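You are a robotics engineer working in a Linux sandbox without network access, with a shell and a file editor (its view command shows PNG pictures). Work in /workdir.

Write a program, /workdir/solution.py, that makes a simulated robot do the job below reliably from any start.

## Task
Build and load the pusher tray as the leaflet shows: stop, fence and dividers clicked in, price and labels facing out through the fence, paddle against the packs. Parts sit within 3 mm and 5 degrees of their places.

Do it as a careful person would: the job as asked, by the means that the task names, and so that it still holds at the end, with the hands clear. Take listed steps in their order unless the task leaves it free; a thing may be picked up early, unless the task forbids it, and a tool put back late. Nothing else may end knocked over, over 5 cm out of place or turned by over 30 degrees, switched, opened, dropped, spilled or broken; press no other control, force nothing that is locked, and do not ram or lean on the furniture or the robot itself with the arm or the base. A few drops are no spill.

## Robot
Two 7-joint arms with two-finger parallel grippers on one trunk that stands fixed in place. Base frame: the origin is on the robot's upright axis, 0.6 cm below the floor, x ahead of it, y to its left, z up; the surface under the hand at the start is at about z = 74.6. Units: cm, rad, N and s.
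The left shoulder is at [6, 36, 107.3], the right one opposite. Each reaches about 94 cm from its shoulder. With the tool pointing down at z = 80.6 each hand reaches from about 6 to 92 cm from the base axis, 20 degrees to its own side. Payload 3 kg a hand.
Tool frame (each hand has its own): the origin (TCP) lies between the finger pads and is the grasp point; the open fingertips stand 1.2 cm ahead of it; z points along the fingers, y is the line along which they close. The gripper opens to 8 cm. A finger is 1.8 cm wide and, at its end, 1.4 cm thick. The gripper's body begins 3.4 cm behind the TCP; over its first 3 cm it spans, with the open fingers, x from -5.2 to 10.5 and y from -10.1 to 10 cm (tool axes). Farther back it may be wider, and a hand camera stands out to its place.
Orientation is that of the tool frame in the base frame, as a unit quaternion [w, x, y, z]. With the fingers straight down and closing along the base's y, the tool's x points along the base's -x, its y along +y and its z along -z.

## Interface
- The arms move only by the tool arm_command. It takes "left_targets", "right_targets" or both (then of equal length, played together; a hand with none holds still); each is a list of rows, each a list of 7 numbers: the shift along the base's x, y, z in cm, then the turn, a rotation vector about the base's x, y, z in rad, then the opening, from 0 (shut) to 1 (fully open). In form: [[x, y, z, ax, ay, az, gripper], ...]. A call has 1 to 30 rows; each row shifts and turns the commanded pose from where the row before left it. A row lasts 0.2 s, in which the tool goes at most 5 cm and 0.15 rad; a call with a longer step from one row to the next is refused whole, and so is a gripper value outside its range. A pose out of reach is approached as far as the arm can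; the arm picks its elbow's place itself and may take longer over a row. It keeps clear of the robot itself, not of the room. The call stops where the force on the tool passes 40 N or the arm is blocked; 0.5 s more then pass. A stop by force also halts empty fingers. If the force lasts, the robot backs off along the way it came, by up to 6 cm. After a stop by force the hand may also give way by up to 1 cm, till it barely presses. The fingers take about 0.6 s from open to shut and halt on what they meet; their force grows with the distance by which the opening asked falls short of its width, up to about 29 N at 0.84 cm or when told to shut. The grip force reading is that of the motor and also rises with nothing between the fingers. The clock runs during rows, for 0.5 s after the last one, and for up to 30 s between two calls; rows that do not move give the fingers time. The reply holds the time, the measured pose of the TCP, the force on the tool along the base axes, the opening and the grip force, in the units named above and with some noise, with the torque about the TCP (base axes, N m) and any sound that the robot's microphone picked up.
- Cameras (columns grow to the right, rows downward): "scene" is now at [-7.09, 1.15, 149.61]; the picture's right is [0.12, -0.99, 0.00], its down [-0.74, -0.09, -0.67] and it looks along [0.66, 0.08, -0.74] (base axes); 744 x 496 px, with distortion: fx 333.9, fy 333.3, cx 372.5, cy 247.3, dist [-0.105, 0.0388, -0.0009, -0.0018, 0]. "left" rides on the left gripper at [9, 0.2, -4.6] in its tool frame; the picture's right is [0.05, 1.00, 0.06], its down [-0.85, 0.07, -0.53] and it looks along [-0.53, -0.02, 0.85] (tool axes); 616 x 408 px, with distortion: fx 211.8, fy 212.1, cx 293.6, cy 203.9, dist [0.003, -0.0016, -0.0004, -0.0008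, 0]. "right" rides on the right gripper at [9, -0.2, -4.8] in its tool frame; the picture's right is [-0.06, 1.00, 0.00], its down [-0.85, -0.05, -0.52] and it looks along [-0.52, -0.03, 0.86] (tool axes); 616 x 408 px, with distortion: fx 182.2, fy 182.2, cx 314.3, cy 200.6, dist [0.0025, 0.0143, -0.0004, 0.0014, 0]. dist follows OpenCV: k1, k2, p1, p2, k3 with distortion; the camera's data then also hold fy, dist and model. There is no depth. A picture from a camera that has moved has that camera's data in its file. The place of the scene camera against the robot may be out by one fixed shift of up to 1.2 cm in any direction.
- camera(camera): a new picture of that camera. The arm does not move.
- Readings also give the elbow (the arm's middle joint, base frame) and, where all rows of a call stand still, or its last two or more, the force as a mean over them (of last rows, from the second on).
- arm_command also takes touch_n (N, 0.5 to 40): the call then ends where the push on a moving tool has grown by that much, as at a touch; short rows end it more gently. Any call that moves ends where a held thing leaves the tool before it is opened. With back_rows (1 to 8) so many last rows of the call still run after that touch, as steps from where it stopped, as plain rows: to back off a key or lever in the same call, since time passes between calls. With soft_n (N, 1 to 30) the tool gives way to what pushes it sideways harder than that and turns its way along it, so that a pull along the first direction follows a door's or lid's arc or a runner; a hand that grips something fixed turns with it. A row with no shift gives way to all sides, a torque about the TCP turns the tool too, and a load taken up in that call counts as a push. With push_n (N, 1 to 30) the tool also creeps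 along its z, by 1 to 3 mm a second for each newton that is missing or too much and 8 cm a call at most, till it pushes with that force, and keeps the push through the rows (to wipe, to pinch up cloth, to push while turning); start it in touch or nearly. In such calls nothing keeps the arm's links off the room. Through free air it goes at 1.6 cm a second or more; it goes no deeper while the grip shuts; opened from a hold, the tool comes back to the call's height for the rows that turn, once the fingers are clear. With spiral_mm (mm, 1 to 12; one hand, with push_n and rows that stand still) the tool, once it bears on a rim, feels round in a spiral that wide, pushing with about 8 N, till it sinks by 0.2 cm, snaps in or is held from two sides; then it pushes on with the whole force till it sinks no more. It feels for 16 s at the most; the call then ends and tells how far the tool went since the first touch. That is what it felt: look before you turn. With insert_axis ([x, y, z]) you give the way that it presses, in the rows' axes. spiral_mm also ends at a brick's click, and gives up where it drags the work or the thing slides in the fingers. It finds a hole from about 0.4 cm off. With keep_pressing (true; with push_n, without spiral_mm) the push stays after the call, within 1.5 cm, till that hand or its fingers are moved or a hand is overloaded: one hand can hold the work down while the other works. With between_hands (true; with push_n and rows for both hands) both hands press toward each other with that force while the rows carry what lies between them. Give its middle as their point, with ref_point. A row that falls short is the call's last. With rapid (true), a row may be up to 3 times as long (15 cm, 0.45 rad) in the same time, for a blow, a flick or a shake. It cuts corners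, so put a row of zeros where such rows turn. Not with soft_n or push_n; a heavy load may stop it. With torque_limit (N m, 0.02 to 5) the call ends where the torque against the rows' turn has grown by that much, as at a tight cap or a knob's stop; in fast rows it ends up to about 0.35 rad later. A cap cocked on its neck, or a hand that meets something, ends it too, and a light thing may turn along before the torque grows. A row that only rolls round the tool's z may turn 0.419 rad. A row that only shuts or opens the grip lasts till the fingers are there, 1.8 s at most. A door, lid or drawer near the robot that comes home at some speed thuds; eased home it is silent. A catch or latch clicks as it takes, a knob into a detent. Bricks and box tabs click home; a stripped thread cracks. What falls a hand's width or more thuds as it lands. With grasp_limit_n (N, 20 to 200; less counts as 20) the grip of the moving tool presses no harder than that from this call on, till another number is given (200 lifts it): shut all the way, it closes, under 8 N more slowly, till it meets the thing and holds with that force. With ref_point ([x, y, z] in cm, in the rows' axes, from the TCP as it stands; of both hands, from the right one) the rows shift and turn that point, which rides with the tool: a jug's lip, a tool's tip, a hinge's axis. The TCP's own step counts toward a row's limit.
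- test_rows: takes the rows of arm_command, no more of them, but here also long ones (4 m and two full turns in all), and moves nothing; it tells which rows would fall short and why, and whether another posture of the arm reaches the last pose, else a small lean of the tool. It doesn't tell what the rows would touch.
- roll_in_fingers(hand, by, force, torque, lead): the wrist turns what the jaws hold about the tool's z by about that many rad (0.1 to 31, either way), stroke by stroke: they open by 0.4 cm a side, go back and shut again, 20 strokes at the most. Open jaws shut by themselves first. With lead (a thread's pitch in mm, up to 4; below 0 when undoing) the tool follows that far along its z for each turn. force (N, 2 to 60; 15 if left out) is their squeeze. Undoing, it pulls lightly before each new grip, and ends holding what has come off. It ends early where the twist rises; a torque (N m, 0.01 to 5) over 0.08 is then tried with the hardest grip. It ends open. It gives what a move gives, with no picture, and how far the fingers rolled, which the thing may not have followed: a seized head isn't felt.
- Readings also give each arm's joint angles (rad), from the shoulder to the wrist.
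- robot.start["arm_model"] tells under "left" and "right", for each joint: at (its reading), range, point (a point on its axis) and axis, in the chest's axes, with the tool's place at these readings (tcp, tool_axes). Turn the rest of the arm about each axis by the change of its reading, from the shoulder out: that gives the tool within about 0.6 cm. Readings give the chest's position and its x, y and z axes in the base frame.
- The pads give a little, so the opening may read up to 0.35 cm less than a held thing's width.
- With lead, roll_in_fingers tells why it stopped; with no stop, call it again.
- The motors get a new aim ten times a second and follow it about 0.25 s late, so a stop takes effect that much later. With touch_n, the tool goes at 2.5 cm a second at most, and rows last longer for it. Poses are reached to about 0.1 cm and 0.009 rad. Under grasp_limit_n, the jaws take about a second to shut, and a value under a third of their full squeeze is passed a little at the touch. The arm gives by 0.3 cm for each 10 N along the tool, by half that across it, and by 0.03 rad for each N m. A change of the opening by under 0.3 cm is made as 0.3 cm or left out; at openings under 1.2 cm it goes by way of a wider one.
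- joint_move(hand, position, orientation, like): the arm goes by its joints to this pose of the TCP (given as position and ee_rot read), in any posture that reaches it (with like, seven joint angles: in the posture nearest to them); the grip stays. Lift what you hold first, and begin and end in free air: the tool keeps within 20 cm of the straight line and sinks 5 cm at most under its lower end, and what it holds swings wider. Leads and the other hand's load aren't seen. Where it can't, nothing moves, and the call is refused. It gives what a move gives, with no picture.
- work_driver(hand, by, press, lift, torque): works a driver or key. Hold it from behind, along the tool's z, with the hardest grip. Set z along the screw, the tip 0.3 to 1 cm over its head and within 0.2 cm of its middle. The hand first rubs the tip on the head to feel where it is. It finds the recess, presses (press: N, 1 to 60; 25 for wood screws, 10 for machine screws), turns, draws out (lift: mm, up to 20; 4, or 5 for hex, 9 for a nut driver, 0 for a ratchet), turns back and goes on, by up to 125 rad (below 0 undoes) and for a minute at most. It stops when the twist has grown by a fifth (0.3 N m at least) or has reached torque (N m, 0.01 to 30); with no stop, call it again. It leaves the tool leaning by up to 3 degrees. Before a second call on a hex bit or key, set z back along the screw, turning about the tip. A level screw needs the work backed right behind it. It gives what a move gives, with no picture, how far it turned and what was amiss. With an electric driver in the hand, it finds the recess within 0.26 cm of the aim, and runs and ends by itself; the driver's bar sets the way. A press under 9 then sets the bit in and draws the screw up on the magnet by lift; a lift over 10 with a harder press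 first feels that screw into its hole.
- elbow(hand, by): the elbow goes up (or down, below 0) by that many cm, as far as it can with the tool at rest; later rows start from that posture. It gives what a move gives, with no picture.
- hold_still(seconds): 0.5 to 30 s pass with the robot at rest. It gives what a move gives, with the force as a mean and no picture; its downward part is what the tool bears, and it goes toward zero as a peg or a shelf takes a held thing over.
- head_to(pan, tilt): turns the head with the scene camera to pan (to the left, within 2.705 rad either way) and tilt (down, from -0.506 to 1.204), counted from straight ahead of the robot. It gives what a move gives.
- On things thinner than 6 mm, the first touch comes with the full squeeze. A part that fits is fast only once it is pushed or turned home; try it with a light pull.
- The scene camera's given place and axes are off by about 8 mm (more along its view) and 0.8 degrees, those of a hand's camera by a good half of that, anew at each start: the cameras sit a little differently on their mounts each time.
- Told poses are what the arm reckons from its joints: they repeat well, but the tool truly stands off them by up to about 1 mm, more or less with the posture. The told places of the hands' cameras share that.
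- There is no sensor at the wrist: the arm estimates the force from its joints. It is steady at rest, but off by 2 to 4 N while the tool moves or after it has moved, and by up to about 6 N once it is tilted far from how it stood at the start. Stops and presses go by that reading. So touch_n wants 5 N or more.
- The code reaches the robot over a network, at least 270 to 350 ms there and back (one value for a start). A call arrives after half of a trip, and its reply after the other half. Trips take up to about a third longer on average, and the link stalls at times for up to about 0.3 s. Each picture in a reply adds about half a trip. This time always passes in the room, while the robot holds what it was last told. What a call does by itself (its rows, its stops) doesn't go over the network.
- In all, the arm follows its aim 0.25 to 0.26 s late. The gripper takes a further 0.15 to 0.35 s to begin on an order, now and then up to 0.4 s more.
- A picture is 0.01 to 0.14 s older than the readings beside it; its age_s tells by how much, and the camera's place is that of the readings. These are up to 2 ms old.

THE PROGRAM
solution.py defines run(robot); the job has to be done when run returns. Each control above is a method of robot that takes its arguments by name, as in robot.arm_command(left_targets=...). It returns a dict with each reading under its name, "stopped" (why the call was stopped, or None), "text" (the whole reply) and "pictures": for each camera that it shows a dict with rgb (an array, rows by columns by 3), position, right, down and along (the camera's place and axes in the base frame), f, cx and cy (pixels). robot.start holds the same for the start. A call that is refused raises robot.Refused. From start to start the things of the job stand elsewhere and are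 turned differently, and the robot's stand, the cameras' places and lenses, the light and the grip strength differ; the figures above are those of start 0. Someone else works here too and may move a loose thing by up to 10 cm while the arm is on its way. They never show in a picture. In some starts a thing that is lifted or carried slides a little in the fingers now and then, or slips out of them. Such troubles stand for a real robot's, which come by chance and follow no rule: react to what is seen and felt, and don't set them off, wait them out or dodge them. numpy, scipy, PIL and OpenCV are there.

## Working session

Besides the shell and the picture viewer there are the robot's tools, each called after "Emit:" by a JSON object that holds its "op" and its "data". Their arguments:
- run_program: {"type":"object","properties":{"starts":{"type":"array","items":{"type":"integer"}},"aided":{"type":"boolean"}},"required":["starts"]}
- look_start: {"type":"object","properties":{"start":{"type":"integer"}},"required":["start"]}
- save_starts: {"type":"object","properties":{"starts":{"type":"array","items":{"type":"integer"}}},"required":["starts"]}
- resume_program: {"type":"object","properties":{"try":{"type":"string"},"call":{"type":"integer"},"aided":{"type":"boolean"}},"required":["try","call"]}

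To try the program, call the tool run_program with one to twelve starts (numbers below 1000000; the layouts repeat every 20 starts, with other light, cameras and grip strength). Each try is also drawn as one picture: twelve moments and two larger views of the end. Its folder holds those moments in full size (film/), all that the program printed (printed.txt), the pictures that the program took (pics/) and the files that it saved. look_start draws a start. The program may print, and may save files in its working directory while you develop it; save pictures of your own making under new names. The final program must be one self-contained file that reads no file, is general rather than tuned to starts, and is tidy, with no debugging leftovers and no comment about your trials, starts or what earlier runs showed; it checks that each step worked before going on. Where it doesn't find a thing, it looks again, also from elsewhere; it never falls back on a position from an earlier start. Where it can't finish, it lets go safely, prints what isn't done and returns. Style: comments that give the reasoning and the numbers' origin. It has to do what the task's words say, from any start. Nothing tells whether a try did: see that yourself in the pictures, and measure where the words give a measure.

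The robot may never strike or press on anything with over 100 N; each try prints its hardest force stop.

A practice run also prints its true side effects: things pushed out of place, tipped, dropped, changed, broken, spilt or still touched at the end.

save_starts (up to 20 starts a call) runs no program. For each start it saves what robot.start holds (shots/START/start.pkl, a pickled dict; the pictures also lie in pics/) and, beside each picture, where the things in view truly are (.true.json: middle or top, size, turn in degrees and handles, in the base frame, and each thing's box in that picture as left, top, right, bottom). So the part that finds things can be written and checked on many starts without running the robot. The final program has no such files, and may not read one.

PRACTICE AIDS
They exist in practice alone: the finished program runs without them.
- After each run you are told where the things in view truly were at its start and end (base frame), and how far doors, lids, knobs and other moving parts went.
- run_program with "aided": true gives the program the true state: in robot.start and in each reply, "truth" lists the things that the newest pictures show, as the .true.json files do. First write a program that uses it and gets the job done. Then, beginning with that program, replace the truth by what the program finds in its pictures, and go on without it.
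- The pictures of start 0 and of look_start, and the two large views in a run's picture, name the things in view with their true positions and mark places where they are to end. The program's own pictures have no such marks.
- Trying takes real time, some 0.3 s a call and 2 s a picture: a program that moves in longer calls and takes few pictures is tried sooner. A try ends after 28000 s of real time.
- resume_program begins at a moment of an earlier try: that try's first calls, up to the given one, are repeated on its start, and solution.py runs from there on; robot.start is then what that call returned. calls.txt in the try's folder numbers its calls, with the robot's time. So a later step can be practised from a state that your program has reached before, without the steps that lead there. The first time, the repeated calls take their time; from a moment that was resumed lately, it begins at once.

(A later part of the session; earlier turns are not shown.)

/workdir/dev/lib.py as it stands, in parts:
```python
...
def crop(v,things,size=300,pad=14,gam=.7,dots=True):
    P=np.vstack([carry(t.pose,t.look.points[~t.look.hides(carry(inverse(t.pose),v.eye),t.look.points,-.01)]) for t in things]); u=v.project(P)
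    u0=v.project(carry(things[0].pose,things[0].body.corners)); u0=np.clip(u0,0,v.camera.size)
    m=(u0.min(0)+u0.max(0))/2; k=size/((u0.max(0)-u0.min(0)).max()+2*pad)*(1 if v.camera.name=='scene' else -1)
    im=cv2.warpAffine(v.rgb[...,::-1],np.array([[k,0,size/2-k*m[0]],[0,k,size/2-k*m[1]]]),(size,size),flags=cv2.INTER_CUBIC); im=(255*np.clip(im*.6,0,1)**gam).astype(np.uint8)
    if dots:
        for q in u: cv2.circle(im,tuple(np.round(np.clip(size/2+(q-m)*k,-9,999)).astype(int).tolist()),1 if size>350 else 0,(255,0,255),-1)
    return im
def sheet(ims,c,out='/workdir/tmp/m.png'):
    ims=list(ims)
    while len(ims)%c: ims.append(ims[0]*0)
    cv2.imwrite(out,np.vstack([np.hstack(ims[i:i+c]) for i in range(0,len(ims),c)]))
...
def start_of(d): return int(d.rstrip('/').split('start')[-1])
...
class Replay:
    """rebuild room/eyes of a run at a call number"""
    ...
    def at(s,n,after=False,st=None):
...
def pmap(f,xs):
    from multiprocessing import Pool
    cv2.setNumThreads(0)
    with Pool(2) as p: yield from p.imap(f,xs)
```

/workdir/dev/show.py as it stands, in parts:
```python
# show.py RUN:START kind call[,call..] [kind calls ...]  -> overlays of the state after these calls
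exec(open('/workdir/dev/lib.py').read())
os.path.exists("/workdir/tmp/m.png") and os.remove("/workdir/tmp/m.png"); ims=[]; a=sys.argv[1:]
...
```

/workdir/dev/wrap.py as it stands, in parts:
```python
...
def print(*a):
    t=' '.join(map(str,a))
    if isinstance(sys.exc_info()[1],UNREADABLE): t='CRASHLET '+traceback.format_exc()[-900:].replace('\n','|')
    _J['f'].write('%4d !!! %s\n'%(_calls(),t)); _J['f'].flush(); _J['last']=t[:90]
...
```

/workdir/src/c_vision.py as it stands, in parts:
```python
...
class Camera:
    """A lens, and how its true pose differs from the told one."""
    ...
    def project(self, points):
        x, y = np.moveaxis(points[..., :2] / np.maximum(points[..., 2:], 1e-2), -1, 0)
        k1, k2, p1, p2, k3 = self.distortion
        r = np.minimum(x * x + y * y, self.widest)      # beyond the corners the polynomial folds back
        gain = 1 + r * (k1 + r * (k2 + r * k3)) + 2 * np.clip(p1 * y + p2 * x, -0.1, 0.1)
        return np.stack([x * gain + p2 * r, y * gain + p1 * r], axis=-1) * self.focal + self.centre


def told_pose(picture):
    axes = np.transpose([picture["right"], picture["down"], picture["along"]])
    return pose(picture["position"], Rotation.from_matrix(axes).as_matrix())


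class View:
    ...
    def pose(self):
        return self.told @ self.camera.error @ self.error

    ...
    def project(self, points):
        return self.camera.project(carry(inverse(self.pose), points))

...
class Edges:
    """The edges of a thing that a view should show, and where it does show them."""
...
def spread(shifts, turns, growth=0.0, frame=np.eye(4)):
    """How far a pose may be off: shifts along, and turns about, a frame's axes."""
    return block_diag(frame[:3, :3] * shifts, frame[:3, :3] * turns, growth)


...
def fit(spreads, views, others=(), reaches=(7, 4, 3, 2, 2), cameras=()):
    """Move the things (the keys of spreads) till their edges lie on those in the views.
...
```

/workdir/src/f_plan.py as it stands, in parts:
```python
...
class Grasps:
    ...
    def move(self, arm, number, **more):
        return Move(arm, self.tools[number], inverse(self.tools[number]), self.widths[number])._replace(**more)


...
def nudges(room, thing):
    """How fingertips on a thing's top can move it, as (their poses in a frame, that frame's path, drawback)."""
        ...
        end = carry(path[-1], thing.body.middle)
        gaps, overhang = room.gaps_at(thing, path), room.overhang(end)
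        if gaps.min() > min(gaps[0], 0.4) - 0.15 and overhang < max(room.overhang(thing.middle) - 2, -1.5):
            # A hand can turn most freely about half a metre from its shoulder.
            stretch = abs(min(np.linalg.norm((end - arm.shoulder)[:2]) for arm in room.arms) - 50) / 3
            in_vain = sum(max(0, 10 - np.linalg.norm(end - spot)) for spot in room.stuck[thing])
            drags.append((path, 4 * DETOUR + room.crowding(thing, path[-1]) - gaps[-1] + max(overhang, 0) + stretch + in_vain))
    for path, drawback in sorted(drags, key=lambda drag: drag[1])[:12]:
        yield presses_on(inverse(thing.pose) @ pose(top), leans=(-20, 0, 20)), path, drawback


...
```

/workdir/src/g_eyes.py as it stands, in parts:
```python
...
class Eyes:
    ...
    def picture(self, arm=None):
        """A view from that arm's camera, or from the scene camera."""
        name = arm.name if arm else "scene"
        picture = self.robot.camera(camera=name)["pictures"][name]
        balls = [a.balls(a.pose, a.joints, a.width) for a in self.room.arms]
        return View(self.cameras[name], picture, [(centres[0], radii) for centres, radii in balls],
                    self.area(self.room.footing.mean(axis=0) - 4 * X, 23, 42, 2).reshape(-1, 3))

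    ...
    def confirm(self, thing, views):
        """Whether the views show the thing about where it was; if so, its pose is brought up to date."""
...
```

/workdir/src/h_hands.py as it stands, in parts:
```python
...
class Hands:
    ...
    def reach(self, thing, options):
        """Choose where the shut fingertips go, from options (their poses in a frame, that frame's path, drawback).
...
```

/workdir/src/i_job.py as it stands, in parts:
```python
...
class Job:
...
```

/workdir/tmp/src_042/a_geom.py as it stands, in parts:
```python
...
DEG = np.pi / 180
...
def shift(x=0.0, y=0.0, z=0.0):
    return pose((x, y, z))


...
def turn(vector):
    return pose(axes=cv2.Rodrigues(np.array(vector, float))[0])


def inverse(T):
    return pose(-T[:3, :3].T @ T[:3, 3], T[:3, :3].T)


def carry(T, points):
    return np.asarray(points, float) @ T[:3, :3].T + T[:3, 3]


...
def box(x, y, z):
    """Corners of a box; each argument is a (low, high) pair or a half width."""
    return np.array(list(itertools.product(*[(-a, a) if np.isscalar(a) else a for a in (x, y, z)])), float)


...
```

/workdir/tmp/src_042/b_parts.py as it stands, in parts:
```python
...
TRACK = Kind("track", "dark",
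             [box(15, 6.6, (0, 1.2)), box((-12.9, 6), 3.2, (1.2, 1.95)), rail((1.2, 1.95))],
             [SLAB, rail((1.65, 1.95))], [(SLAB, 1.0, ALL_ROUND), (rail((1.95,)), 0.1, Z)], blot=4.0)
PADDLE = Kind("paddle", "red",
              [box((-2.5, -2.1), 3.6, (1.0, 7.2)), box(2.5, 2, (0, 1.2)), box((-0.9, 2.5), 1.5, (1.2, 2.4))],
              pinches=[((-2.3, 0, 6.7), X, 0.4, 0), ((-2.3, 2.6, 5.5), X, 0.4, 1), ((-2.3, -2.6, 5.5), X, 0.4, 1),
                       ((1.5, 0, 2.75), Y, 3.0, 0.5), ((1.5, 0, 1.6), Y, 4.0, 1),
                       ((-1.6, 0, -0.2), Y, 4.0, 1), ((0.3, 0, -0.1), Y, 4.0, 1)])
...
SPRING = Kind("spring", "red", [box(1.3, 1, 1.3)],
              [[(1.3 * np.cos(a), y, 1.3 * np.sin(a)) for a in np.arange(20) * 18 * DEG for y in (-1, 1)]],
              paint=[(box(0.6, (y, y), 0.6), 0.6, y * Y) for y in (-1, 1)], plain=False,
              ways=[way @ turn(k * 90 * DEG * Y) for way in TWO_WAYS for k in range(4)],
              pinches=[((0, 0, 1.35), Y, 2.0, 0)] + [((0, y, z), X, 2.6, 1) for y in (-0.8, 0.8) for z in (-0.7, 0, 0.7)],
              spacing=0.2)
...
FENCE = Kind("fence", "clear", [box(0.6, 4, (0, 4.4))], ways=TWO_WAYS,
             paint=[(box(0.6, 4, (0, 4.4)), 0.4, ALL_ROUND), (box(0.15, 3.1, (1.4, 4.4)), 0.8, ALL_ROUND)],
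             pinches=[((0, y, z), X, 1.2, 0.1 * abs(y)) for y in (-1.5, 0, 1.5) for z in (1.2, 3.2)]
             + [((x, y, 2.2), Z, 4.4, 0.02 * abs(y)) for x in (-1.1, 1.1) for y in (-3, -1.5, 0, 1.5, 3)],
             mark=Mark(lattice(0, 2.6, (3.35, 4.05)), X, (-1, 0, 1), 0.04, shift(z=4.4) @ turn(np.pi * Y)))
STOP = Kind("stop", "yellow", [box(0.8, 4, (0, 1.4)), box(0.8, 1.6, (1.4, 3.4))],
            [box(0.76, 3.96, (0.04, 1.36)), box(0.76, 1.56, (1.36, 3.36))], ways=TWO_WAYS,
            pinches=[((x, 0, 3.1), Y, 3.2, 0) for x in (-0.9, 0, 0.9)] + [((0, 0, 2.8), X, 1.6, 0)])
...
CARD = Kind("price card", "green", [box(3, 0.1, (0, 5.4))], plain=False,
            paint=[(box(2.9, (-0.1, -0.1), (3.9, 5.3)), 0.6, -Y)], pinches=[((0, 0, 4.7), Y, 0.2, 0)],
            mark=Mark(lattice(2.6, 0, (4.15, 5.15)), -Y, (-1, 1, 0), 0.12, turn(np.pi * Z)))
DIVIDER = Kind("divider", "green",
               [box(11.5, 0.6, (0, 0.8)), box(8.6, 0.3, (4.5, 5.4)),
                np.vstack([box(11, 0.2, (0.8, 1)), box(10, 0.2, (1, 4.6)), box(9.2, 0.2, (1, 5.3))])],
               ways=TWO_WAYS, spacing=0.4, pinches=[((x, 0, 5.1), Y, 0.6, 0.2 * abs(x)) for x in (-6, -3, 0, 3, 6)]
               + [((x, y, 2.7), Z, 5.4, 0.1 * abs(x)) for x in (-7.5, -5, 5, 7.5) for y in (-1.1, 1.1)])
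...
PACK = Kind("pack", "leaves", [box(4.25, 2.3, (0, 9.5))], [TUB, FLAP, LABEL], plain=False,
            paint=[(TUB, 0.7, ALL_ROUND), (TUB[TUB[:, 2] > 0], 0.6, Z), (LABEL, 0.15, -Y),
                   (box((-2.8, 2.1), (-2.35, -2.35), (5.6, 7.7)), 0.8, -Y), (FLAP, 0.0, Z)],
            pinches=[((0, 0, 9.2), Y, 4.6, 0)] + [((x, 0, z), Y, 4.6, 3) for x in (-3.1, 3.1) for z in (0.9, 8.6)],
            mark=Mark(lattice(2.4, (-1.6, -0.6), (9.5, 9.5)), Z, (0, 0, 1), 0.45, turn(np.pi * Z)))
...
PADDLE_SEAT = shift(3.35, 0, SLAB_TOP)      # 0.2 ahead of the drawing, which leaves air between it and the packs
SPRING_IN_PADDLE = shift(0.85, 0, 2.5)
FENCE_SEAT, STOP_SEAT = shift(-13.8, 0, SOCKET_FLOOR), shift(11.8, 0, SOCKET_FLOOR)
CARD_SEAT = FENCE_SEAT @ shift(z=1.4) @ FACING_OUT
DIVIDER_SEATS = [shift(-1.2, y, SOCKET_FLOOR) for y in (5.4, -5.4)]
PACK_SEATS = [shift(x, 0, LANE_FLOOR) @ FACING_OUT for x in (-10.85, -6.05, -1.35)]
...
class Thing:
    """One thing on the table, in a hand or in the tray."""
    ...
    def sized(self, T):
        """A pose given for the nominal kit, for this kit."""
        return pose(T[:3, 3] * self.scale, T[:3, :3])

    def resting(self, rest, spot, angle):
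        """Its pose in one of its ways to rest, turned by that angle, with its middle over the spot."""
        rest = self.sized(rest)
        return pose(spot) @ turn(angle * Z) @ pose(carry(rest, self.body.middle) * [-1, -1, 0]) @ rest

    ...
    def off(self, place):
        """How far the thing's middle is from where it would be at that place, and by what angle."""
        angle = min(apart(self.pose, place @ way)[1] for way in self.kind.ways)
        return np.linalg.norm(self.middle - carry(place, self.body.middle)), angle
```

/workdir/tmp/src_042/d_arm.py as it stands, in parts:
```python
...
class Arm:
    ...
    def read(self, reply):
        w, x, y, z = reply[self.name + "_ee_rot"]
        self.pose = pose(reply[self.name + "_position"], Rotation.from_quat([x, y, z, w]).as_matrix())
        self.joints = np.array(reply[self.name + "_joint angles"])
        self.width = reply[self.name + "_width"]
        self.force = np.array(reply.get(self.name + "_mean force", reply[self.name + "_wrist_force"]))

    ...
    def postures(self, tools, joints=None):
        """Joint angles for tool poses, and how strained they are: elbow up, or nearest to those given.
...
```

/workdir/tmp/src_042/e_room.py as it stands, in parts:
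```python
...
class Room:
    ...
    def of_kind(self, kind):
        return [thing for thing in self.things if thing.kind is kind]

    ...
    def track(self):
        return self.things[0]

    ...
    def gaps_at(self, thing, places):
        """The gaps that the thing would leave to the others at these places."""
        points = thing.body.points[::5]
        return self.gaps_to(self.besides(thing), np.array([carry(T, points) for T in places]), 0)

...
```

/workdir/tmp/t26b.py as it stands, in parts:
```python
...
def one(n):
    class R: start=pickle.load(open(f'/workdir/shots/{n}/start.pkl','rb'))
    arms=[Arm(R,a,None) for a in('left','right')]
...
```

```bash
cd /workdir && grep -n "^def \|^class " dev/lib.py dev/base.py dev/truth.py; cat dev/build.sh dev/truth.py dev/mkres.py; ls -t tmp/*.py | head -12; cat tmp/tip.py; sed -n 1,118p src/d_arm.py
```

```text
dev/lib.py:6:def load_run(d):
dev/lib.py:21:def layout(n):
dev/lib.py:26:def crop(v,things,size=300,pad=14,gam=.7,dots=True):
dev/lib.py:34:def sheet(ims,c,out='/workdir/tmp/m.png'):
dev/lib.py:39:def start_of(d): return int(d.rstrip('/').split('start')[-1])
dev/lib.py:40:def calibrated(d):
dev/lib.py:44:def note(*a): pass
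dev/lib.py:46:class Replay:
dev/lib.py:76:def edge_crop(v,t,others,size=300,reach=3,pad=14):
dev/lib.py:84:def survey_views(r):
dev/lib.py:93:def any_survey(d):
dev/lib.py:102:def pmap(f,xs):
dev/base.py:3:def unit(v):
dev/base.py:5:def Rz(a): return Rot.from_rotvec([0,0,a]).as_matrix()
dev/base.py:6:def Rv(v): return Rot.from_rotvec(v).as_matrix()
dev/base.py:7:def q2R(q): return Rot.from_quat([q[1],q[2],q[3],q[0]]).as_matrix()
dev/base.py:10:class Bot:
dev/truth.py:2:def true_things(tr):
#!/bin/sh
cd /workdir; for f in src/*.py dev/truth.py dev/rec.py dev/wrap.py $@; do cat $f; echo; echo; done > solution.py; python -m py_compile solution.py
NAMES={'pusher track':TRACK,'pusher paddle':PADDLE,'coil spring':SPRING,'sprout price card':CARD,'slim sprout pack':PACK,'rear stop':STOP,'clear fence':FENCE,'lane divider':DIVIDER,'spring holder':SPRING_HOLDER,'card holder':CARD_HOLDER,'leaflet':LEAFLET}
def true_things(tr):
    t=[a for a in tr if a['name']=='pusher track'][0]; s=t['size'][0]/30; z=float(np.mean([a['foot_top_z'][0] for a in tr if a['name'] in NAMES and a['name'] not in('coil spring','sprout price card')]))
    out=[]
    for a in tr:
        if a['name'] not in NAMES: continue
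        k=NAMES[a['name']]; R=turn(a['yaw']*DEG*Z); sc=s
        if k is LEAFLET:
            sc=a['size'][0]/42.0; R=turn((a['yaw']+90)*DEG*Z)
        if k in(FENCE,STOP) and a['tilt']>45: R=R@turn(90*DEG*Y)
        if k is SPRING: R=turn(a['yaw']*DEG*Z)
        th=Thing(k,sc,R); th.pose=pose(np.array(a['centre'])-R[:3,:3]@th.body.middle,R[:3,:3]); th.raw=a
        out.append(th)
    return out,s,z
# mkres.py RUN:START call 'python body using job,room,hands,eyes' -> tmp/res.py (append to the dev build)
import sys,pickle,base64,zlib,glob
d=glob.glob('/workdir/runs/'+sys.argv[1].replace(':','_start'))[0]; n=int(sys.argv[2])
log=pickle.load(open(d+'/log.pkl','rb')); st=[x for x in pickle.load(open(d+'/states.pkl','rb')) if x[1]==n][-1]
tr=[a for l in log for a in (l[2].get('truth') or []) if a['name']=='pusher track']
last=[l[2] for l in [l for l in log if l[0]!='test_rows'][:n+1] if 'left_position' in l[2]][-1]
blob=base64.b64encode(zlib.compress(pickle.dumps((log[0][2],st,tr[:1],last))))
open('/workdir/tmp/res.py','w').write('''import base64,zlib
def _run(robot):
    s0,st,tr,last=pickle.loads(zlib.decompress(base64.b64decode(%r))); ix=st[3]; st=st[4]
    if tr: _J['tr']=tr[0]
    for k,p in s0['pictures'].items(): p['rgb']=np.zeros((496,744,3) if k=='scene' else (408,616,3))
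    robot.start=s0; job=Job(robot); room=R=job.room; eyes=job.eyes; hands=job.hands
    K={k.name:k for k in globals().copy().values() if isinstance(k,Kind)}
    R.things=[Thing(K[k],sc,p) for k,sc,p,b in st['things']]
    for t,x in zip(R.things,st['things']): t.base=None if x[3] is None else R.things[x[3]]
    R.table,R.footing,R.unseen=st['table'],st['footing'],st['unseen']
    for k,e in st['cams'].items(): eyes.cameras[k].error=e
    for a,(l,h,g,aim,o) in zip(R.arms,st['arms']):
        a.load=None if l is None else R.things[l]; a.hold=h; a.gripped=g; a.aim=aim; a.opening=o; a.read(last)
    job.seats={R.things[i]:v for i,v in st['seats'].items()}; thing=None if ix is None else R.things[ix]
    %s
'''%(blob,sys.argv[3].replace('\n','\n    ')))
print('resume at call',st[0]-1)
tmp/t70.py
tmp/tip.py
tmp/e.py
tmp/tip3.py
tmp/tip2.py
tmp/f_plan_keep.py
tmp/t66.py
tmp/spike.py
tmp/t65.py
tmp/fen.py
tmp/t64.py
tmp/t63.py
def _run(robot):
    job=Job(robot); room=job.room; eyes=job.eyes; hands=job.hands
    job.attempt(job.survey)
    def lay(pack):
        if abs(pack.pose[2,1])>0.8: return
        opts=[]
        for s in (1,-1):
            side=unit(s*pack.pose[:3,1]*[1,1,0]); top=np.r_[pack.middle[:2],room.table+7.5*pack.scale]
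            spot=np.r_[(top+8*side)[:2],room.table+2]
            gap=min(t.gap(spot) for t in room.besides(pack))
            opts.append((presses_on(np.eye(4),leans=(0,)),[pose(top+side*f) for f in (-4.8,0,3)],3*max(0,10-gap)+3*max(0,room.overhang(spot)+3)))
        arm,tools=hands.reach(pack,opts)
        arm.opening=0; room.park(room.other(arm)); room.bring(arm,up(5,tools[0]),tools); arm.go(*tools,pace=0.7); arm.go(up(8,arm.aim),pace=0.4); eyes.locate(pack)
    packs=sorted(room.of_kind(PACK),key=lambda p:-min(t.gap(p.middle) for t in room.besides(p)))
    for pack in packs:
        for k in range(3):
            try:
                lay(pack)
                if abs(pack.pose[2,1])>0.8: hands.nudge(pack); eyes.find_lost()
            except Trouble as t: print(t); hands.back_off(); room.lost=[]
# ---------------------------------------------------------------------------------------------
# The arms
# ---------------------------------------------------------------------------------------------

OPEN = 8.0                      # the gripper's full opening
ROW_CM, ROW_RAD, ROWS = 4.8, 0.145, 30      # just under what arm_command takes
DOWN = pose(axes=np.diag([-1.0, 1, -1]))    # fingers down, camera toward the robot


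def beads(*strings):
    """Balls (x, y, z, radius) that overlap along each (from, to, radius)."""
    return np.array([(*centre, radius) for a, b, radius in strings
                     for centre in np.linspace(a, b, 1 + int(np.ceil(np.linalg.norm(np.subtract(b, a))
                                                                     / max(radius, 0.9))))])


# The hand as balls in the tool frame; a finger's y counts from its pad.
FINGER = beads(*[((x, 0.3, z), (x, 1.1, z), 0.3) for x in (-0.63, 0, 0.63) for z in (0.93, 0.2)],
               ((0, 0.95, -0.6), (0, 0.95, -0.6), 0.95), ((0, 1.2, -1.7), (0, 1.5, -2.8), 1.15))
HAND = beads(((0, -8.5, -5.4), (0, 8.5, -5.4), 2.1), ((0, -7.5, -9), (0, 7.5, -9), 3.0),       # body
             *[((x, -0.7, z), (x, 0.7, z), 0.7) for x, z in ((-4.6, -5.1), (-4.6, -7.5))],      # rear block
             ((-3.8, 0, -6), (-3.8, 0, -6.8), 1.4),
             *[((x, -0.7, z), (x, 0.7, z), 0.7) for x, z in ((8.55, -5.4), (9.9, -6.8))],       # camera
             ((8.3, 0, -5.9), (9.1, 0, -6.9), 1.2), ((7, 0, -7.6), (4, 0, -8.7), 1.4),
             ((0, 0, -13), (0, 0, -27), 4.7), ((0, -6.8, -13.5), (0, 6.8, -13.5), 2.6))         # wrist


def hand_balls(tools, width):
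    """Centres (pose by ball) and radii of the balls of a hand, open by one width or one for each pose."""
    balls = np.vstack([FINGER, FINGER * [1, -1, 1, 1], HAND])
    outward = np.repeat([0.5, -0.5, 0], [len(FINGER), len(FINGER), len(HAND)])[:, None] * Y
    tools = np.reshape(tools, (-1, 4, 4))
    centres = balls[:, :3] + np.reshape(width, (-1, 1, 1)) * outward
    return centres @ tools[:, :3, :3].transpose(0, 2, 1) + tools[:, None, :3, 3], balls[:, 3]


def gaps_between(centres, radii, theirs, sizes):
    """For each row of one arm's balls, the gap to the other's. The robot itself holds them 2 cm apart."""
    mine, big = radii > 0.9, sizes > 0.9
    between = cdist(centres[:, mine].reshape(-1, 3), theirs[0, big]) - sizes[big]
    return (between.min(axis=1).reshape(len(centres), -1) - radii[mine]).min(axis=1) - 2


class Trouble(Exception):
    """A step did not go as planned."""


class Arm:
    """One arm: its model, its latest readings and its moves."""

    def __init__(self, robot, name, listen):
        self.robot, self.name, self.listen = robot, name, listen
        self.side = 1 if name == "left" else -1
        model = robot.start["arm_model"][name]
        chest = pose(robot.start["chest position"], np.transpose(robot.start["chest axes"]))
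        self.zero = np.array(model["at"])
        self.low, self.high = np.transpose(model["range"])
        self.points, self.axes = carry(chest, model["point"]), unit(model["axis"]) @ chest[:3, :3].T
        self.tool = chest @ pose(model["tcp"], Rotation.from_matrix(np.transpose(model["tool_axes"])).as_matrix())
        self.shoulder = self.points[0]
        self.read(robot.start)
        self.aim, self.opening = self.pose, self.width      # what was last commanded
        self.load = self.hold = None                        # the thing held, and its pose in the tool frame
        self.gripped = 0                                    # its width
        self.shunned = []                                   # tool poses at which something went wrong
        # Beside the table and high up, the hand is out of the other's way and of the scene camera's.
        self.parking = shift(38, 62 * self.side, 110) @ turn(0.6 * self.side * Z) @ DOWN

    def read(self, reply):
        w, x, y, z = reply[self.name + "_ee_rot"]
        self.pose = pose(reply[self.name + "_position"], Rotation.from_quat([x, y, z, w]).as_matrix())
        self.joints = np.array(reply[self.name + "_joint angles"])
        self.width = reply[self.name + "_width"]
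        self.force = np.array(reply.get(self.name + "_mean force", reply[self.name + "_wrist_force"]))

    def parked(self):
        return apart(self.pose, self.parking)[0] < 1

    def holding(self):
        return self.load is not None and self.width > 0.4 * self.gripped

    def could_hold(self, place):
        """Whether the load, at that place, would still lie between the pads and clear of the hand's body."""
        load = self.load.moved(inverse(self.pose) @ place)
        return load.gap(0.4 * Z) < 0.9 and (load.gap(HAND[:, :3]) - HAND[:, 3]).min() > -0.5

    def check_load(self):
        if not self.holding():
            raise Trouble(f"the {self.load.kind.name} has slipped out of the fingers")

    def forward(self, joints):
        """Tool poses, and each joint's point and axis, for rows of joint angles."""
        T = np.tile(np.eye(4), (len(joints), 1, 1))
        points, axes = [], []
        for point, axis, angle in zip(self.points, self.axes, (joints - self.zero).T):
            points.append(T[:, :3, :3] @ point + T[:, :3, 3])
            axes.append(T[:, :3, :3] @ axis)
            T[:, :3, :3] = T[:, :3, :3] @ Rotation.from_rotvec(np.outer(angle, axis)).as_matrix()
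            T[:, :3, 3] = points[-1] - T[:, :3, :3] @ point
        return T @ self.tool, np.stack(points, axis=1), np.stack(axes, axis=1)

    def postures(self, tools, joints=None):
        """Joint angles for tool poses, and how strained they are: elbow up, or nearest to those given.

        The strain is near 0 in an easy posture, and infinite out of reach. It is 1 and more near a
        joint's end, a straight elbow, a straight wrist, the head's post or the other arm's foot.
        """
        tools = np.array(tools).reshape(-1, 4, 4)
        middle = (self.low + self.high) / 2
        upright = np.array([0, 0, 1, 0, 0.05, 0, 0]) * (joints is None)
        if joints is None:
            joints = np.tile([0, 0.3, 0, 2.0, 0, 0.85, middle[6]], (len(tools), 1))
            out = tools[:, :3, 3] - 20 * tools[:, :3, 2] - self.shoulder
            joints[:, 0] = np.arctan2(out[:, 1], out[:, 0]) * self.axes[0, 2]
            now, _, axes = self.forward(joints)
            twist = Rotation.from_matrix(tools[:, :3, :3] @ now[:, :3, :3].transpose(0, 2, 1)).as_quat()
            joints[:, 6] += 2 * np.arctan2((twist[:, :3] * axes[:, 6]).sum(axis=1), twist[:, 3])
        for bias in [0.03] * 7 + [0] * 5:
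```

```bash
cd /workdir && sed -n 1,75p dev/lib.py; sed -n 84,105p dev/lib.py
```

```text
# dev helpers: load the sources, truth -> things
import glob,json,pickle,sys,time,os
for _f in sorted(glob.glob('/workdir/src/*.py')): exec(compile(open(_f).read(),_f,'exec'))
exec(open('/workdir/dev/truth.py').read())
np.set_printoptions(precision=2,suppress=True,linewidth=170)
def load_run(d):
    """-> arms, cams, views (each with .call,.state), log"""
    log=pickle.load(open(d+'/log.pkl','rb'))
    class R: start=log[0][2]
    arms=[Arm(R,n,None) for n in('left','right')]
    files=[f for f in sorted(glob.glob(d+'/pics/*.png'),key=lambda f:int(os.path.basename(f).split('_')[0])) if not os.path.basename(f).startswith('000')]
    pts=np.array([(x,y,74.2) for x in range(40,86,2) for y in range(-44,45,2)],float)
    cams={}; views=[]
    for i,(name,kw,r) in enumerate(log):
        if 'left_position' in r: [a.read(r) for a in arms]
        if name=='camera':
            c=kw['camera']; f=files.pop(0); p=dict(r['pictures'][c],rgb=cv2.imread(f)[...,::-1])
            if c not in cams: cams[c]=Camera(c,p)
            v=View(cams[c],p,[(b[0][0],b[1]) for b in(a.balls(a.pose,a.joints,a.width) for a in arms)],pts); v.f=f; v.call=i; v.truth=r.get('truth'); v.tools=[a.pose for a in arms]; views.append(v)
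    return arms,cams,views,log
def layout(n):
    T={}
    for f in glob.glob(f'/workdir/shots/{n%20}/pics/*.true.json'):
        for a in json.load(open(f))['things']: T[(a['name'],tuple(a['centre']))]=a
    return true_things(list(T.values()))
def crop(v,things,size=300,pad=14,gam=.7,dots=True):
    P=np.vstack([carry(t.pose,t.look.points[~t.look.hides(carry(inverse(t.pose),v.eye),t.look.points,-.01)]) for t in things]); u=v.project(P)
    u0=v.project(carry(things[0].pose,things[0].body.corners)); u0=np.clip(u0,0,v.camera.size)
    m=(u0.min(0)+u0.max(0))/2; k=size/((u0.max(0)-u0.min(0)).max()+2*pad)*(1 if v.camera.name=='scene' else -1)
    im=cv2.warpAffine(v.rgb[...,::-1],np.array([[k,0,size/2-k*m[0]],[0,k,size/2-k*m[1]]]),(size,size),flags=cv2.INTER_CUBIC); im=(255*np.clip(im*.6,0,1)**gam).astype(np.uint8)
    if dots:
        for q in u: cv2.circle(im,tuple(np.round(np.clip(size/2+(q-m)*k,-9,999)).astype(int).tolist()),1 if size>350 else 0,(255,0,255),-1)
    return im
def sheet(ims,c,out='/workdir/tmp/m.png'):
    ims=list(ims)
    while len(ims)%c: ims.append(ims[0]*0)
    cv2.imwrite(out,np.vstack([np.hstack(ims[i:i+c]) for i in range(0,len(ims),c)]))
SURVEYS=sorted(glob.glob('/workdir/runs/00[78]_*'))
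def start_of(d): return int(d.rstrip('/').split('start')[-1])
def calibrated(d):
    arms,cams,views,log=load_run(d); e,p,s=pickle.load(open('/workdir/tmp/cal.pkl','rb'))[d]
    for c in cams: cams[c].error=e[c]
    return views,Thing(TRACK,s,p)
def note(*a): pass
KINDS={k.name:k for k in globals().copy().values() if isinstance(k,Kind)}
class Replay:
    """rebuild room/eyes of a run at a call number"""
    def __init__(s,d):
        s.d=d=glob.glob('/workdir/runs/'+d.replace(':','_start'))[0] if not os.path.isdir(d) else d
        s.log=pickle.load(open(d+'/log.pkl','rb')); s.states=pickle.load(open(d+'/states.pkl','rb'))
        s.calls=[l for l in s.log if l[0]!='test_rows']
        fs=[f for f in sorted(glob.glob(d+'/pics/*.png'),key=lambda f:int(os.path.basename(f).split('_')[0])) if not os.path.basename(f).startswith('000_')]
        s.files=dict(zip([i for i,l in enumerate(s.calls) if l[0]=='camera'],fs))
        s.start=dict(s.log[0][2]); s.start['pictures']={n:dict(p,rgb=cv2.imread(f'{d}/pics/000_{n}.png')[...,::-1]) for n,p in s.start['pictures'].items()}
        s.job=Job(s); s.room,s.eyes=s.job.room,s.job.eyes
    def camera(s,camera):
        return {'pictures':{camera:dict(s.calls[s.n][2]['pictures'][camera],rgb=cv2.imread(s.files[s.n])[...,::-1])}}
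    def arms_at(s,n):
        r=[l[2] for l in s.calls[:n+1] if 'left_position' in l[2]][-1]
        for a in s.room.arms: a.read(r); a.aim=a.pose; a.opening=a.width
    def at(s,n,after=False,st=None):
        st=(st or next((x for x in s.states if x[1]>=n+after),s.states[-1]))[4]; R=s.room
        R.things=[Thing(KINDS[k],sc,p) for k,sc,p,b in st['things']]
        for t,x in zip(R.things,st['things']): t.base=None if x[3] is None else R.things[x[3]]
        R.table,R.footing,R.unseen=st['table'],st['footing'],st['unseen']
        for k,e in st['cams'].items(): s.eyes.cameras[k].error=e
        s.arms_at(n)
        for a,(l,h,g,aim,o) in zip(R.arms,st['arms']):
            a.load=None if l is None else R.things[l]; a.hold=h; a.gripped=g
            if a.load: R.move(a.load,a.pose@h)
        s.job.seats={R.things[i]:v for i,v in st['seats'].items()}
        return R
    def view(s,n):
        s.n=n; s.arms_at(n); c=s.calls[n][1]['camera']
        v=s.eyes.picture(None if c=='scene' else s.room.arms[c=='right']); v.truth=s.calls[n][2].get('truth'); return v
def survey_views(r):
    end=[x[1] for x in r.states if x[2]=='survey']; end=end[0] if end else len(r.calls)-1
    R=r.at(end,st=next((x for x in r.states if x[2]=='survey'),None)); ns=[n for n in range(end+1) if r.calls[n][0]=='camera' and r.calls[n][1]['camera']!='scene']
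    vs=[r.view(n) for n in ns]
    for v,n in zip(vs,ns): v.n=n
    T={}
    for v in vs:
        for a in v.truth or []: T[(a['name'],tuple(np.round(np.array(a['centre'])/2)))]=a
    return R,vs,(true_things(list(T.values()))[0] if T else None)
def any_survey(d):
    """views, track, true things"""
    if not os.path.exists(d+'/states.pkl'):
        vs,tr=calibrated(d); T={}
        for v in vs:
            for a in v.truth or []: T[(a['name'],tuple(np.round(np.array(a['centre'])/2)))]=a
        return [v for v in vs if v.camera.name!='scene'],tr,true_things(list(T.values()))[0]
    R,vs,tr=survey_views(Replay(d)); return vs[:16],R.track,tr
ALL=SURVEYS+sorted(glob.glob('/workdir/runs/01[1-9]_*'))
def pmap(f,xs):
    from multiprocessing import Pool
    cv2.setNumThreads(0)
    with Pool(2) as p: yield from p.imap(f,xs)
```

```bash
cd /workdir && cat > tmp/t71.py <<'E'
exec(open('dev/lib.py').read())
r=Replay(sys.argv[1]); st=[x for x in r.states if x[2]=='STEP load_middle_pack'][0]
R=r.at(st[1],st=st); H=r.job.hands
pack=[p for p in R.of_kind(PACK) if not p.base][0]
flat=[x for x in PACK.rests if abs(x[2,1])>0.8][0]
print('track',R.track.middle,'leaflet',R.things[1].middle,R.footing.min(0),R.footing.max(0))
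ys=np.arange(60,-61,-10)
def row(x):
    rng=np.random.default_rng(int(x)); s=''
    for y in ys:
        pack.pose=pack.resting(flat,(x,y,R.table),rng.random()*6.28)
        if R.gaps_at(pack,[pack.pose])[0]<0: s+=' #'; continue
        R.stuck.clear(); R.stuck[pack].append(pack.middle)
        try:
            arm,tools=H.reach(pack,nudges(R,pack)); s+=' d' if len(tools)==8 else ' T'
        except Trouble: s+=' .'
    return '%3d'%x+s
t=time.time()
for s in pmap(row,np.arange(100,19,-8)): print(s)
print(time.time()-t)
E
OMP_NUM_THREADS=1 python tmp/t71.py 041:228
```

```text
track [51.42  3.71 73.92] leaflet [82.43 -3.29 86.88] [ 31.92 -46.53  73.02] [95.28 45.21 73.02]
100 # # # # # # # # # # # # #
 92 # . . . # # # # # . . . #
 84 # d T T # # # # # # T T #
 76 # T T T # # # # # T T T #
 68 # T T T d d # # # T T T #
 60 # T T T d # # # T T T T #
 52 # d T T # # # # # # T T #
 44 # T T T # # # # # # T T #
 36 # T T T T T T T # # T T #
 28 # d T T T T T T T T d T #
 20 # . . T T T T T T T . . #
61.54893708229065
```

```bash
cd /workdir && sed -i 's/pose(top), leans=(-20, 0, 20))/pose(top), leans=range(-45, 46, 15))/' src/f_plan.py && OMP_NUM_THREADS=1 python tmp/t71.py 041:228; OMP_NUM_THREADS=1 python tmp/t71.py 040:223
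```

```text
track [51.42  3.71 73.92] leaflet [82.43 -3.29 86.88] [ 31.92 -46.53  73.02] [95.28 45.21 73.02]
100 # # # # # # # # # # # # #
 92 # d d d # # # # # . d d #
 84 # d T T # # # # # # T T #
 76 # T T T # # # # # T T T #
 68 # T T T d d # # # T T T #
 60 # T T T d # # # T T T T #
 52 # d T T # # # # # # T T #
 44 # T T T # # # # # # T T #
 36 # T T T T T T T # # T T #
 28 # d T T T T T T T T d T #
 20 # d d T T T T T T T d d #
115.2983238697052
track [73.03 -3.58 75.52] leaflet [99.89  1.48 88.03] [ 47.96 -41.5   74.49] [111.19  45.71  74.49]
100 # . . . # # # # # . . # #
 92 # d d d # # # # # T d # #
 84 # d # T d d # # # d T # #
 76 # # # T T # # # # T T # #
 68 # T T T T # # # # # T # #
 60 # T T T T # # T # # T # #
 52 # d T T T T T T T T T # #
 44 # T T T T T T T T T T # #
 36 # T T T T T T T T T T # #
 28 # # T T T T T T T T d # #
 20 # d d T T T T T T T d # #
135.9913673400879
```

```bash
cd /workdir && cat runs/054_start307/pics/010_left.json | head -c 600; echo; cat > dev/bare.py <<'E'
# replay of a run that has no log: arms are rebuilt from the cameras' places
exec(open('/workdir/dev/lib.py').read())
class Bare:
    def __init__(s,d,track):
        s.d=d='/workdir/runs/'+d.replace(':','_start'); n=start_of(d)%20
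        s.start=pickle.load(open(f'/workdir/shots/{n}/start.pkl','rb'))
        s.files=[f for f in sorted(glob.glob(d+'/pics/*.png'),key=lambda f:int(os.path.basename(f).split('_')[0])) if not os.path.basename(f).startswith('000_') and 'scene' not in f]
        s.job=Job(s); s.room,s.eyes=s.job.room,s.job.eyes
        s.eyes.cameras={c:Camera(c,s.pic(f'{d}/pics/000_{c}.png')) for c in('left','right','scene')}
        x,y,z,yaw,sc=track; R=s.room; R.table=z-0.975*sc
        t=Thing(TRACK,sc,shift(x,y,R.table)@turn(yaw*DEG*Z)); R.things=[t]; R.footing=box((-28,45),45,(0,))+t.pose[:3,3]
        vs=[s.view(i) for i in range(16)]; cams=[s.eyes.cameras[c] for c in('left','right')]; fr=spread((3,3,1.5),(.001,.001,.1),.07)
        fit({t:fr},vs[:8],[],(24,16,10,6,4),cams); fit({t:fr},vs[:8],[],(4,3,2),cams); fit({t:fr},vs,[],(7,5,4,3,3,2,2,2),cams)
        print('track',t.middle,t.scale,t.support)
    def pic(s,f): return dict(json.load(open(f[:-3]+'json')),rgb=cv2.imread(f)[...,::-1])
    def camera(s,camera): return {'pictures':{camera:s.p}}
    def view(s,i):
        f=s.files[i]; s.p=s.pic(f); arm=s.room.arms['right' in os.path.basename(f)]
        for a in s.room.arms:
            a.pose=told_pose(s.p)@inverse(s.eyes.mounts[a]) if a is arm else a.parking; a.joints=a.postures(a.pose)[0][0]; a.width=8
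        v=s.eyes.picture(arm); v.f=f; return v
E
cat > tmp/t72.py <<'E'
exec(open('dev/bare.py').read())
b=Bare('054:307',(48,-9.2,74.1,-93,1.03)); R=b.room; E=b.eyes; t=R.track; s=t.scale
def add(k,seat,base=t):
    th=Thing(k,s,base.pose@t.sized(seat)); th.base=base; R.things.append(th); return th
pad=add(PADDLE,PADDLE_SEAT); add(SPRING,SPRING_IN_PADDLE,pad); add(FENCE,FENCE_SEAT); add(STOP,STOP_SEAT); add(CARD,CARD_SEAT)
[add(DIVIDER,x) for x in DIVIDER_SEATS]; packs=[add(PACK,x) for x in PACK_SEATS]
def note(w,th,seen,*v):
    if th.kind is PACK: print(' ',w,'sup %.2f'%seen.support,np.array(v),end='')
n=len(b.files); print([os.path.basename(f)[:-4] for f in b.files[-24:]])
for k in range(n-12,n,3):
    vs=[b.view(i) for i in range(k,k+3)]
    for p,seat in zip(packs,PACK_SEATS):
        ok=E.confirm(p,vs); print(ok,carry(inverse(t.pose),p.middle)-carry(p.sized(seat),p.body.middle),'%.1f'%(p.off(t.pose@p.sized(seat))[1]/DEG))
    print()
sheet([crop(b.view(i),[packs[1],packs[0],packs[2]],400,60) for i in range(n-8,n)],4)
E
OMP_NUM_THREADS=1 python tmp/t72.py
```

```text
{"position": [51.97, 7.97, 98.68], "right": [0.9804, -0.1968, 0.0012], "down": [-0.1599, -0.7928, 0.5881], "along": [-0.1148, -0.5768, -0.8088], "f": 162.7, "cx": 309.7, "cy": 205.3, "fy": 163.5, "dist": [-0.0192, 0.0077, -0.0003, -0.0012, 0], "model": "radial", "age_s": 0.054}
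track [47.96 -9.27 74.04] 1.0308635862877429 0.8773480333547916
['985_left', '991_right', '993_right', '995_right', '996_right', '1001_left', '1003_left', '1005_left', '1006_left', '1011_right', '1013_right', '1015_right', '1016_right', '1021_left', '1023_left', '1025_left', '1026_left', '1031_right', '1033_right', '1036_right', '1037_right', '1042_left', '1044_left', '1046_left']
  confirm sup 0.70 [0.81 1.  ]True [-0.03 -0.55 -0.01] 0.5
  confirm sup 0.61 [0.75 1.  ]True [ 0.04 -0.43 -0.01] 0.2
  confirm sup 0.65 [0.75 1.  ]True [-0.04 -0.44 -0.01] 0.6

  confirm sup 0.64 [0.79 1.  ]True [-0.05 -0.46  0.  ] 1.4
  confirm sup 0.74 [0.84 1.  ]True [-0.   -0.43  0.  ] 0.7
  confirm sup 0.61 [0.74 1.  ]True [-0.08 -0.3  -0.  ] 0.6

  confirm sup 0.71 [0.7 0. ]True [-0.02 -0.49  0.02] 0.2
  confirm sup 0.55 [0.72 1.  ]True [ 0.01 -0.42 -0.  ] 0.5
  confirm sup 0.59 [0.74 1.  ]True [-0.09 -0.32 -0.01] 0.6

  confirm sup 0.69 [0.82 1.  ]True [-0.04 -0.53  0.02] 0.5
  confirm sup 0.70 [0.8 1. ]True [ 0.02 -0.45 -0.01] 0.6
  confirm sup 0.67 [0.74 1.  ]True [-0.05 -0.27 -0.01] 0.9
```

View /workdir/tmp/m.png

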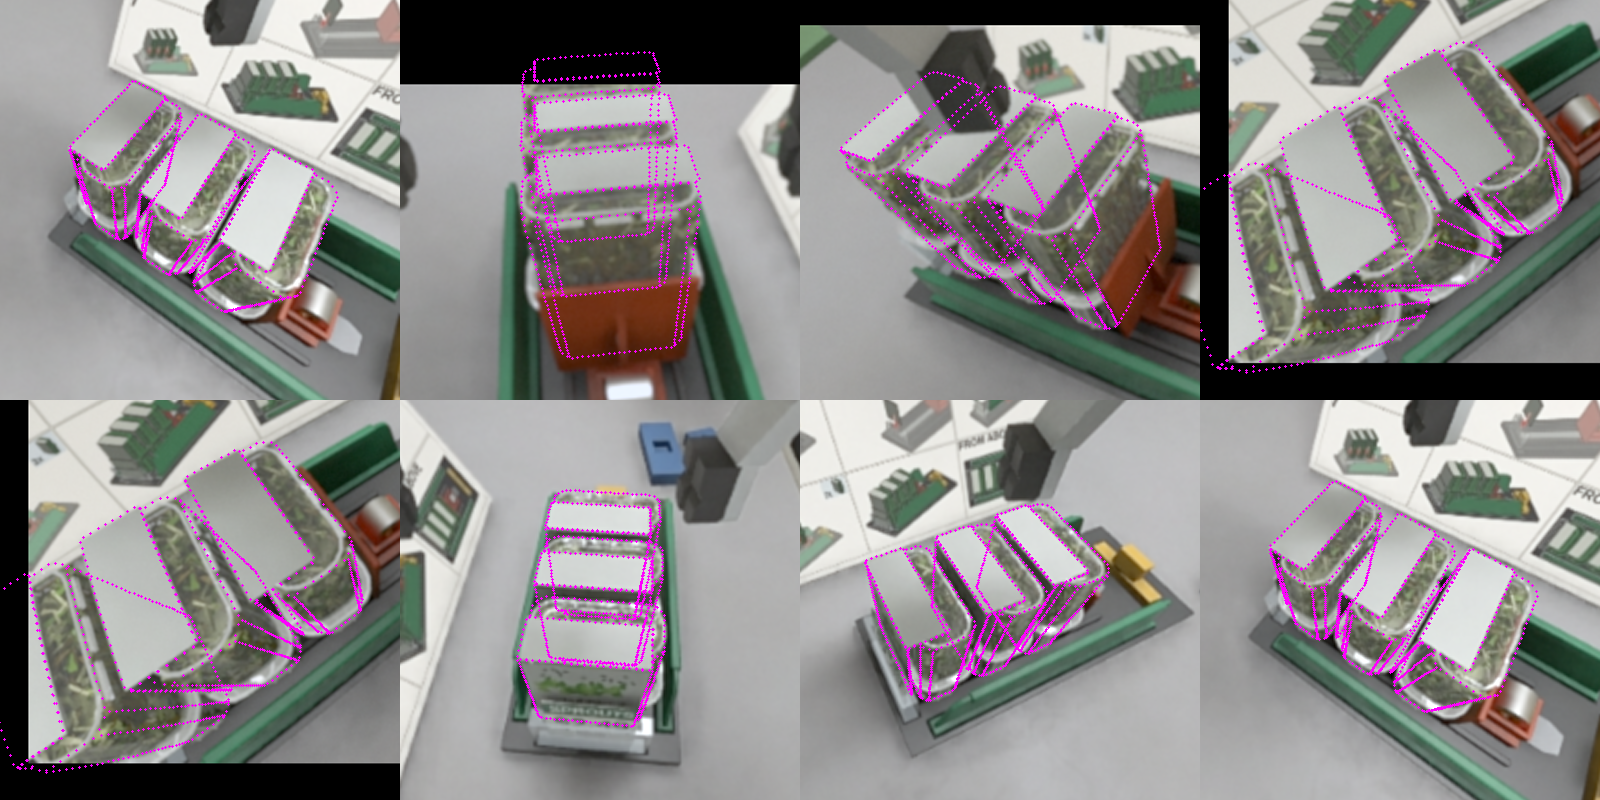

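```bash
cd /workdir && cat >> tmp/t72.py <<'E'
print(t.middle,[p.middle for p in packs])
def note(w,th,seen,*v): print(' ',w,th.kind.name,'sup %.2f'%seen.support,np.array(v),seen.middle)
T0=t.pose.copy(); T0[:2,3]=47.98,-9.03
for k in range(n-12,n,3):
    vs=[b.view(i) for i in range(k,k+3)]
    R.move(t,T0); E.confirm(t,vs)
sheet([crop(b.view(i),[t],400,10) for i in range(n-8,n)],4)
E
OMP_NUM_THREADS=1 python tmp/t72.py | tail -5
```

```text
[48.27 -9.01 74.03] [array([48.57,  2.22, 79.96]), array([48.29, -2.78, 79.93]), array([48.12, -7.55, 79.93])]
  confirm track sup 0.68 [0.71 0.  ] [48.43 -9.02 74.04]
  confirm track sup 0.59 [0.74 0.  ] [48.24 -9.   74.03]
  confirm track sup 0.46 [0.63 0.  ] [48.24 -9.08 74.03]
  confirm track sup 0.54 [0.66 0.  ] [48.27 -9.01 74.03]
```

View /workdir/tmp/m.png

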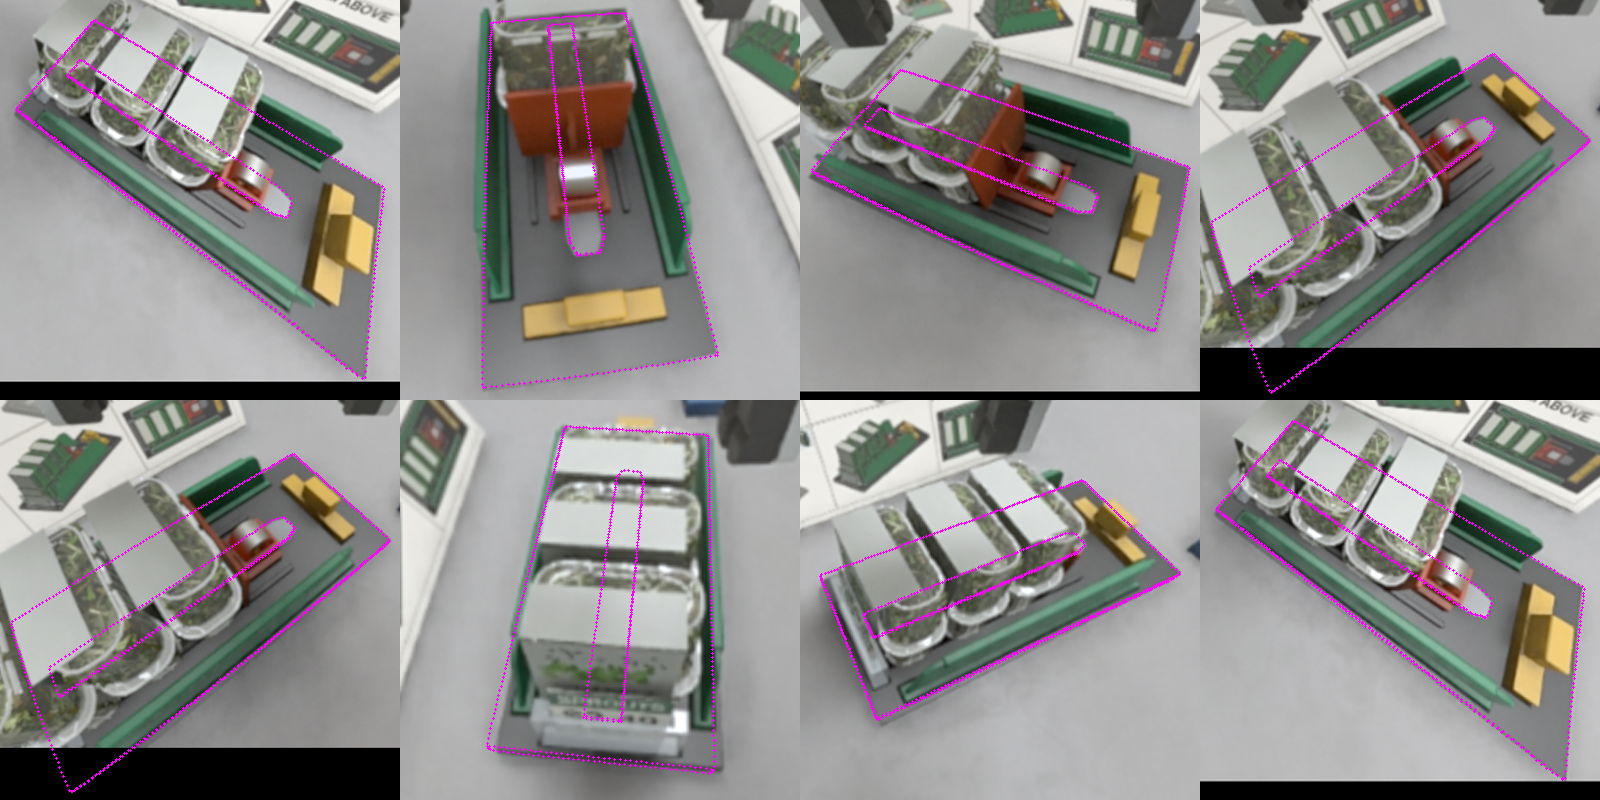

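```bash
cd /workdir && sed -n 76,83p dev/lib.py; python - <<'E'
s=open('tmp/t72.py').read()
i=s.index('def note(w,th')
open('tmp/t73.py','w').write(s[:i]+'''
n=len(b.files); T0=t.pose.copy(); T0[:2,3]=47.98,-9.03; R.move(t,T0)
ims=[]
for i in (n-12,n-11,n-10,n-1):
    v=b.view(i); c=v.project(carry(t.pose,[[2,-6.6*s,0.5]]))[0]; k=6
    im=cv2.warpAffine(v.rgb[...,::-1],np.array([[k,0,300-k*c[0]],[0,k,200-k*c[1]]]),(600,400),flags=cv2.INTER_CUBIC); im=(255*np.clip(im*.6,0,1)**.7).astype(np.uint8)
    for reach,col in((10,(255,0,255)),):
        e=Edges(v,t,R.things,reach)
        for q in v.project(e.points): cv2.circle(im,tuple(np.round(np.array([300,200])+(q-c)*k).astype(int).tolist()),1,col,-1)
        L=carry(inverse(t.pose),e.points); m=(L[:,1]<-6)&(abs(L[:,0])<12); print(i,len(L),m.sum(),L[m][::6,2],e.miss[m][::6],e.weight[m][::6])
    ims.append(im)
sheet(ims,2)
''')
E
OMP_NUM_THREADS=1 python tmp/t73.py
```

```text
def edge_crop(v,t,others,size=300,reach=3,pad=14):
    """dots: green found, red not"""
    e=Edges(v,t,others,reach); u0=np.clip(v.project(carry(t.pose,t.body.corners)),0,v.camera.size)
    m=(u0.min(0)+u0.max(0))/2; k=size/((u0.max(0)-u0.min(0)).max()+2*pad)*(1 if v.camera.name=='scene' else -1)
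    im=crop(v,[t],size,pad,dots=False)
    if len(e.miss):
        for q,mi,w in zip(v.project(e.points),e.miss,e.weight): cv2.circle(im,tuple(np.round(np.clip(size/2+(q-m)*k,-9,999)).astype(int).tolist()),1,(0,255,0) if w*np.exp(-(mi/.8)**2)>.4 else (255,0,255),-1)
    return im
track [47.96 -9.27 74.04] 1.0308635862877429 0.8773480333547916
237 128 70 [0.21 0.21 0.21 0.21 0.21 0.21 0.21 0.21 0.21 0.21 0.21 0.21] [-6.54 -6.46 -6.61 -6.42 -6.48  0.15 -6.11 -6.01 -5.74 -5.83 -5.73 -5.67] [1. 1. 1. 1. 1. 1. 1. 1. 1. 1. 1. 1.]
238 81 6 [1.24] [-0.07] [1.]
239 176 77 [0.21 0.21 0.21 0.21 0.21 0.21 0.21 0.21 0.21 0.21 0.21 0.21 0.21] [-3.06 -3.14 -3.13 -3.09 -3.06 -3.08 -3.04 -3.06 -3.09 -3.08  0.01 -0.13 -0.07] [0.81 1.   1.   1.   1.   1.   1.   1.   1.   1.   1.   1.   1.  ]
248 154 77 [0.21 0.21 0.21 0.21 0.21 0.21 0.21 0.21 0.21 0.21 0.21 0.21 0.21] [-3.16 -3.31 -3.36 -3.56 -3.68 -3.75 -3.92 -4.09 -4.33 -4.37 -4.7  -4.78 -5.07] [1. 1. 1. 1. 1. 1. 1. 1. 1. 1. 1. 1. 1.]
```

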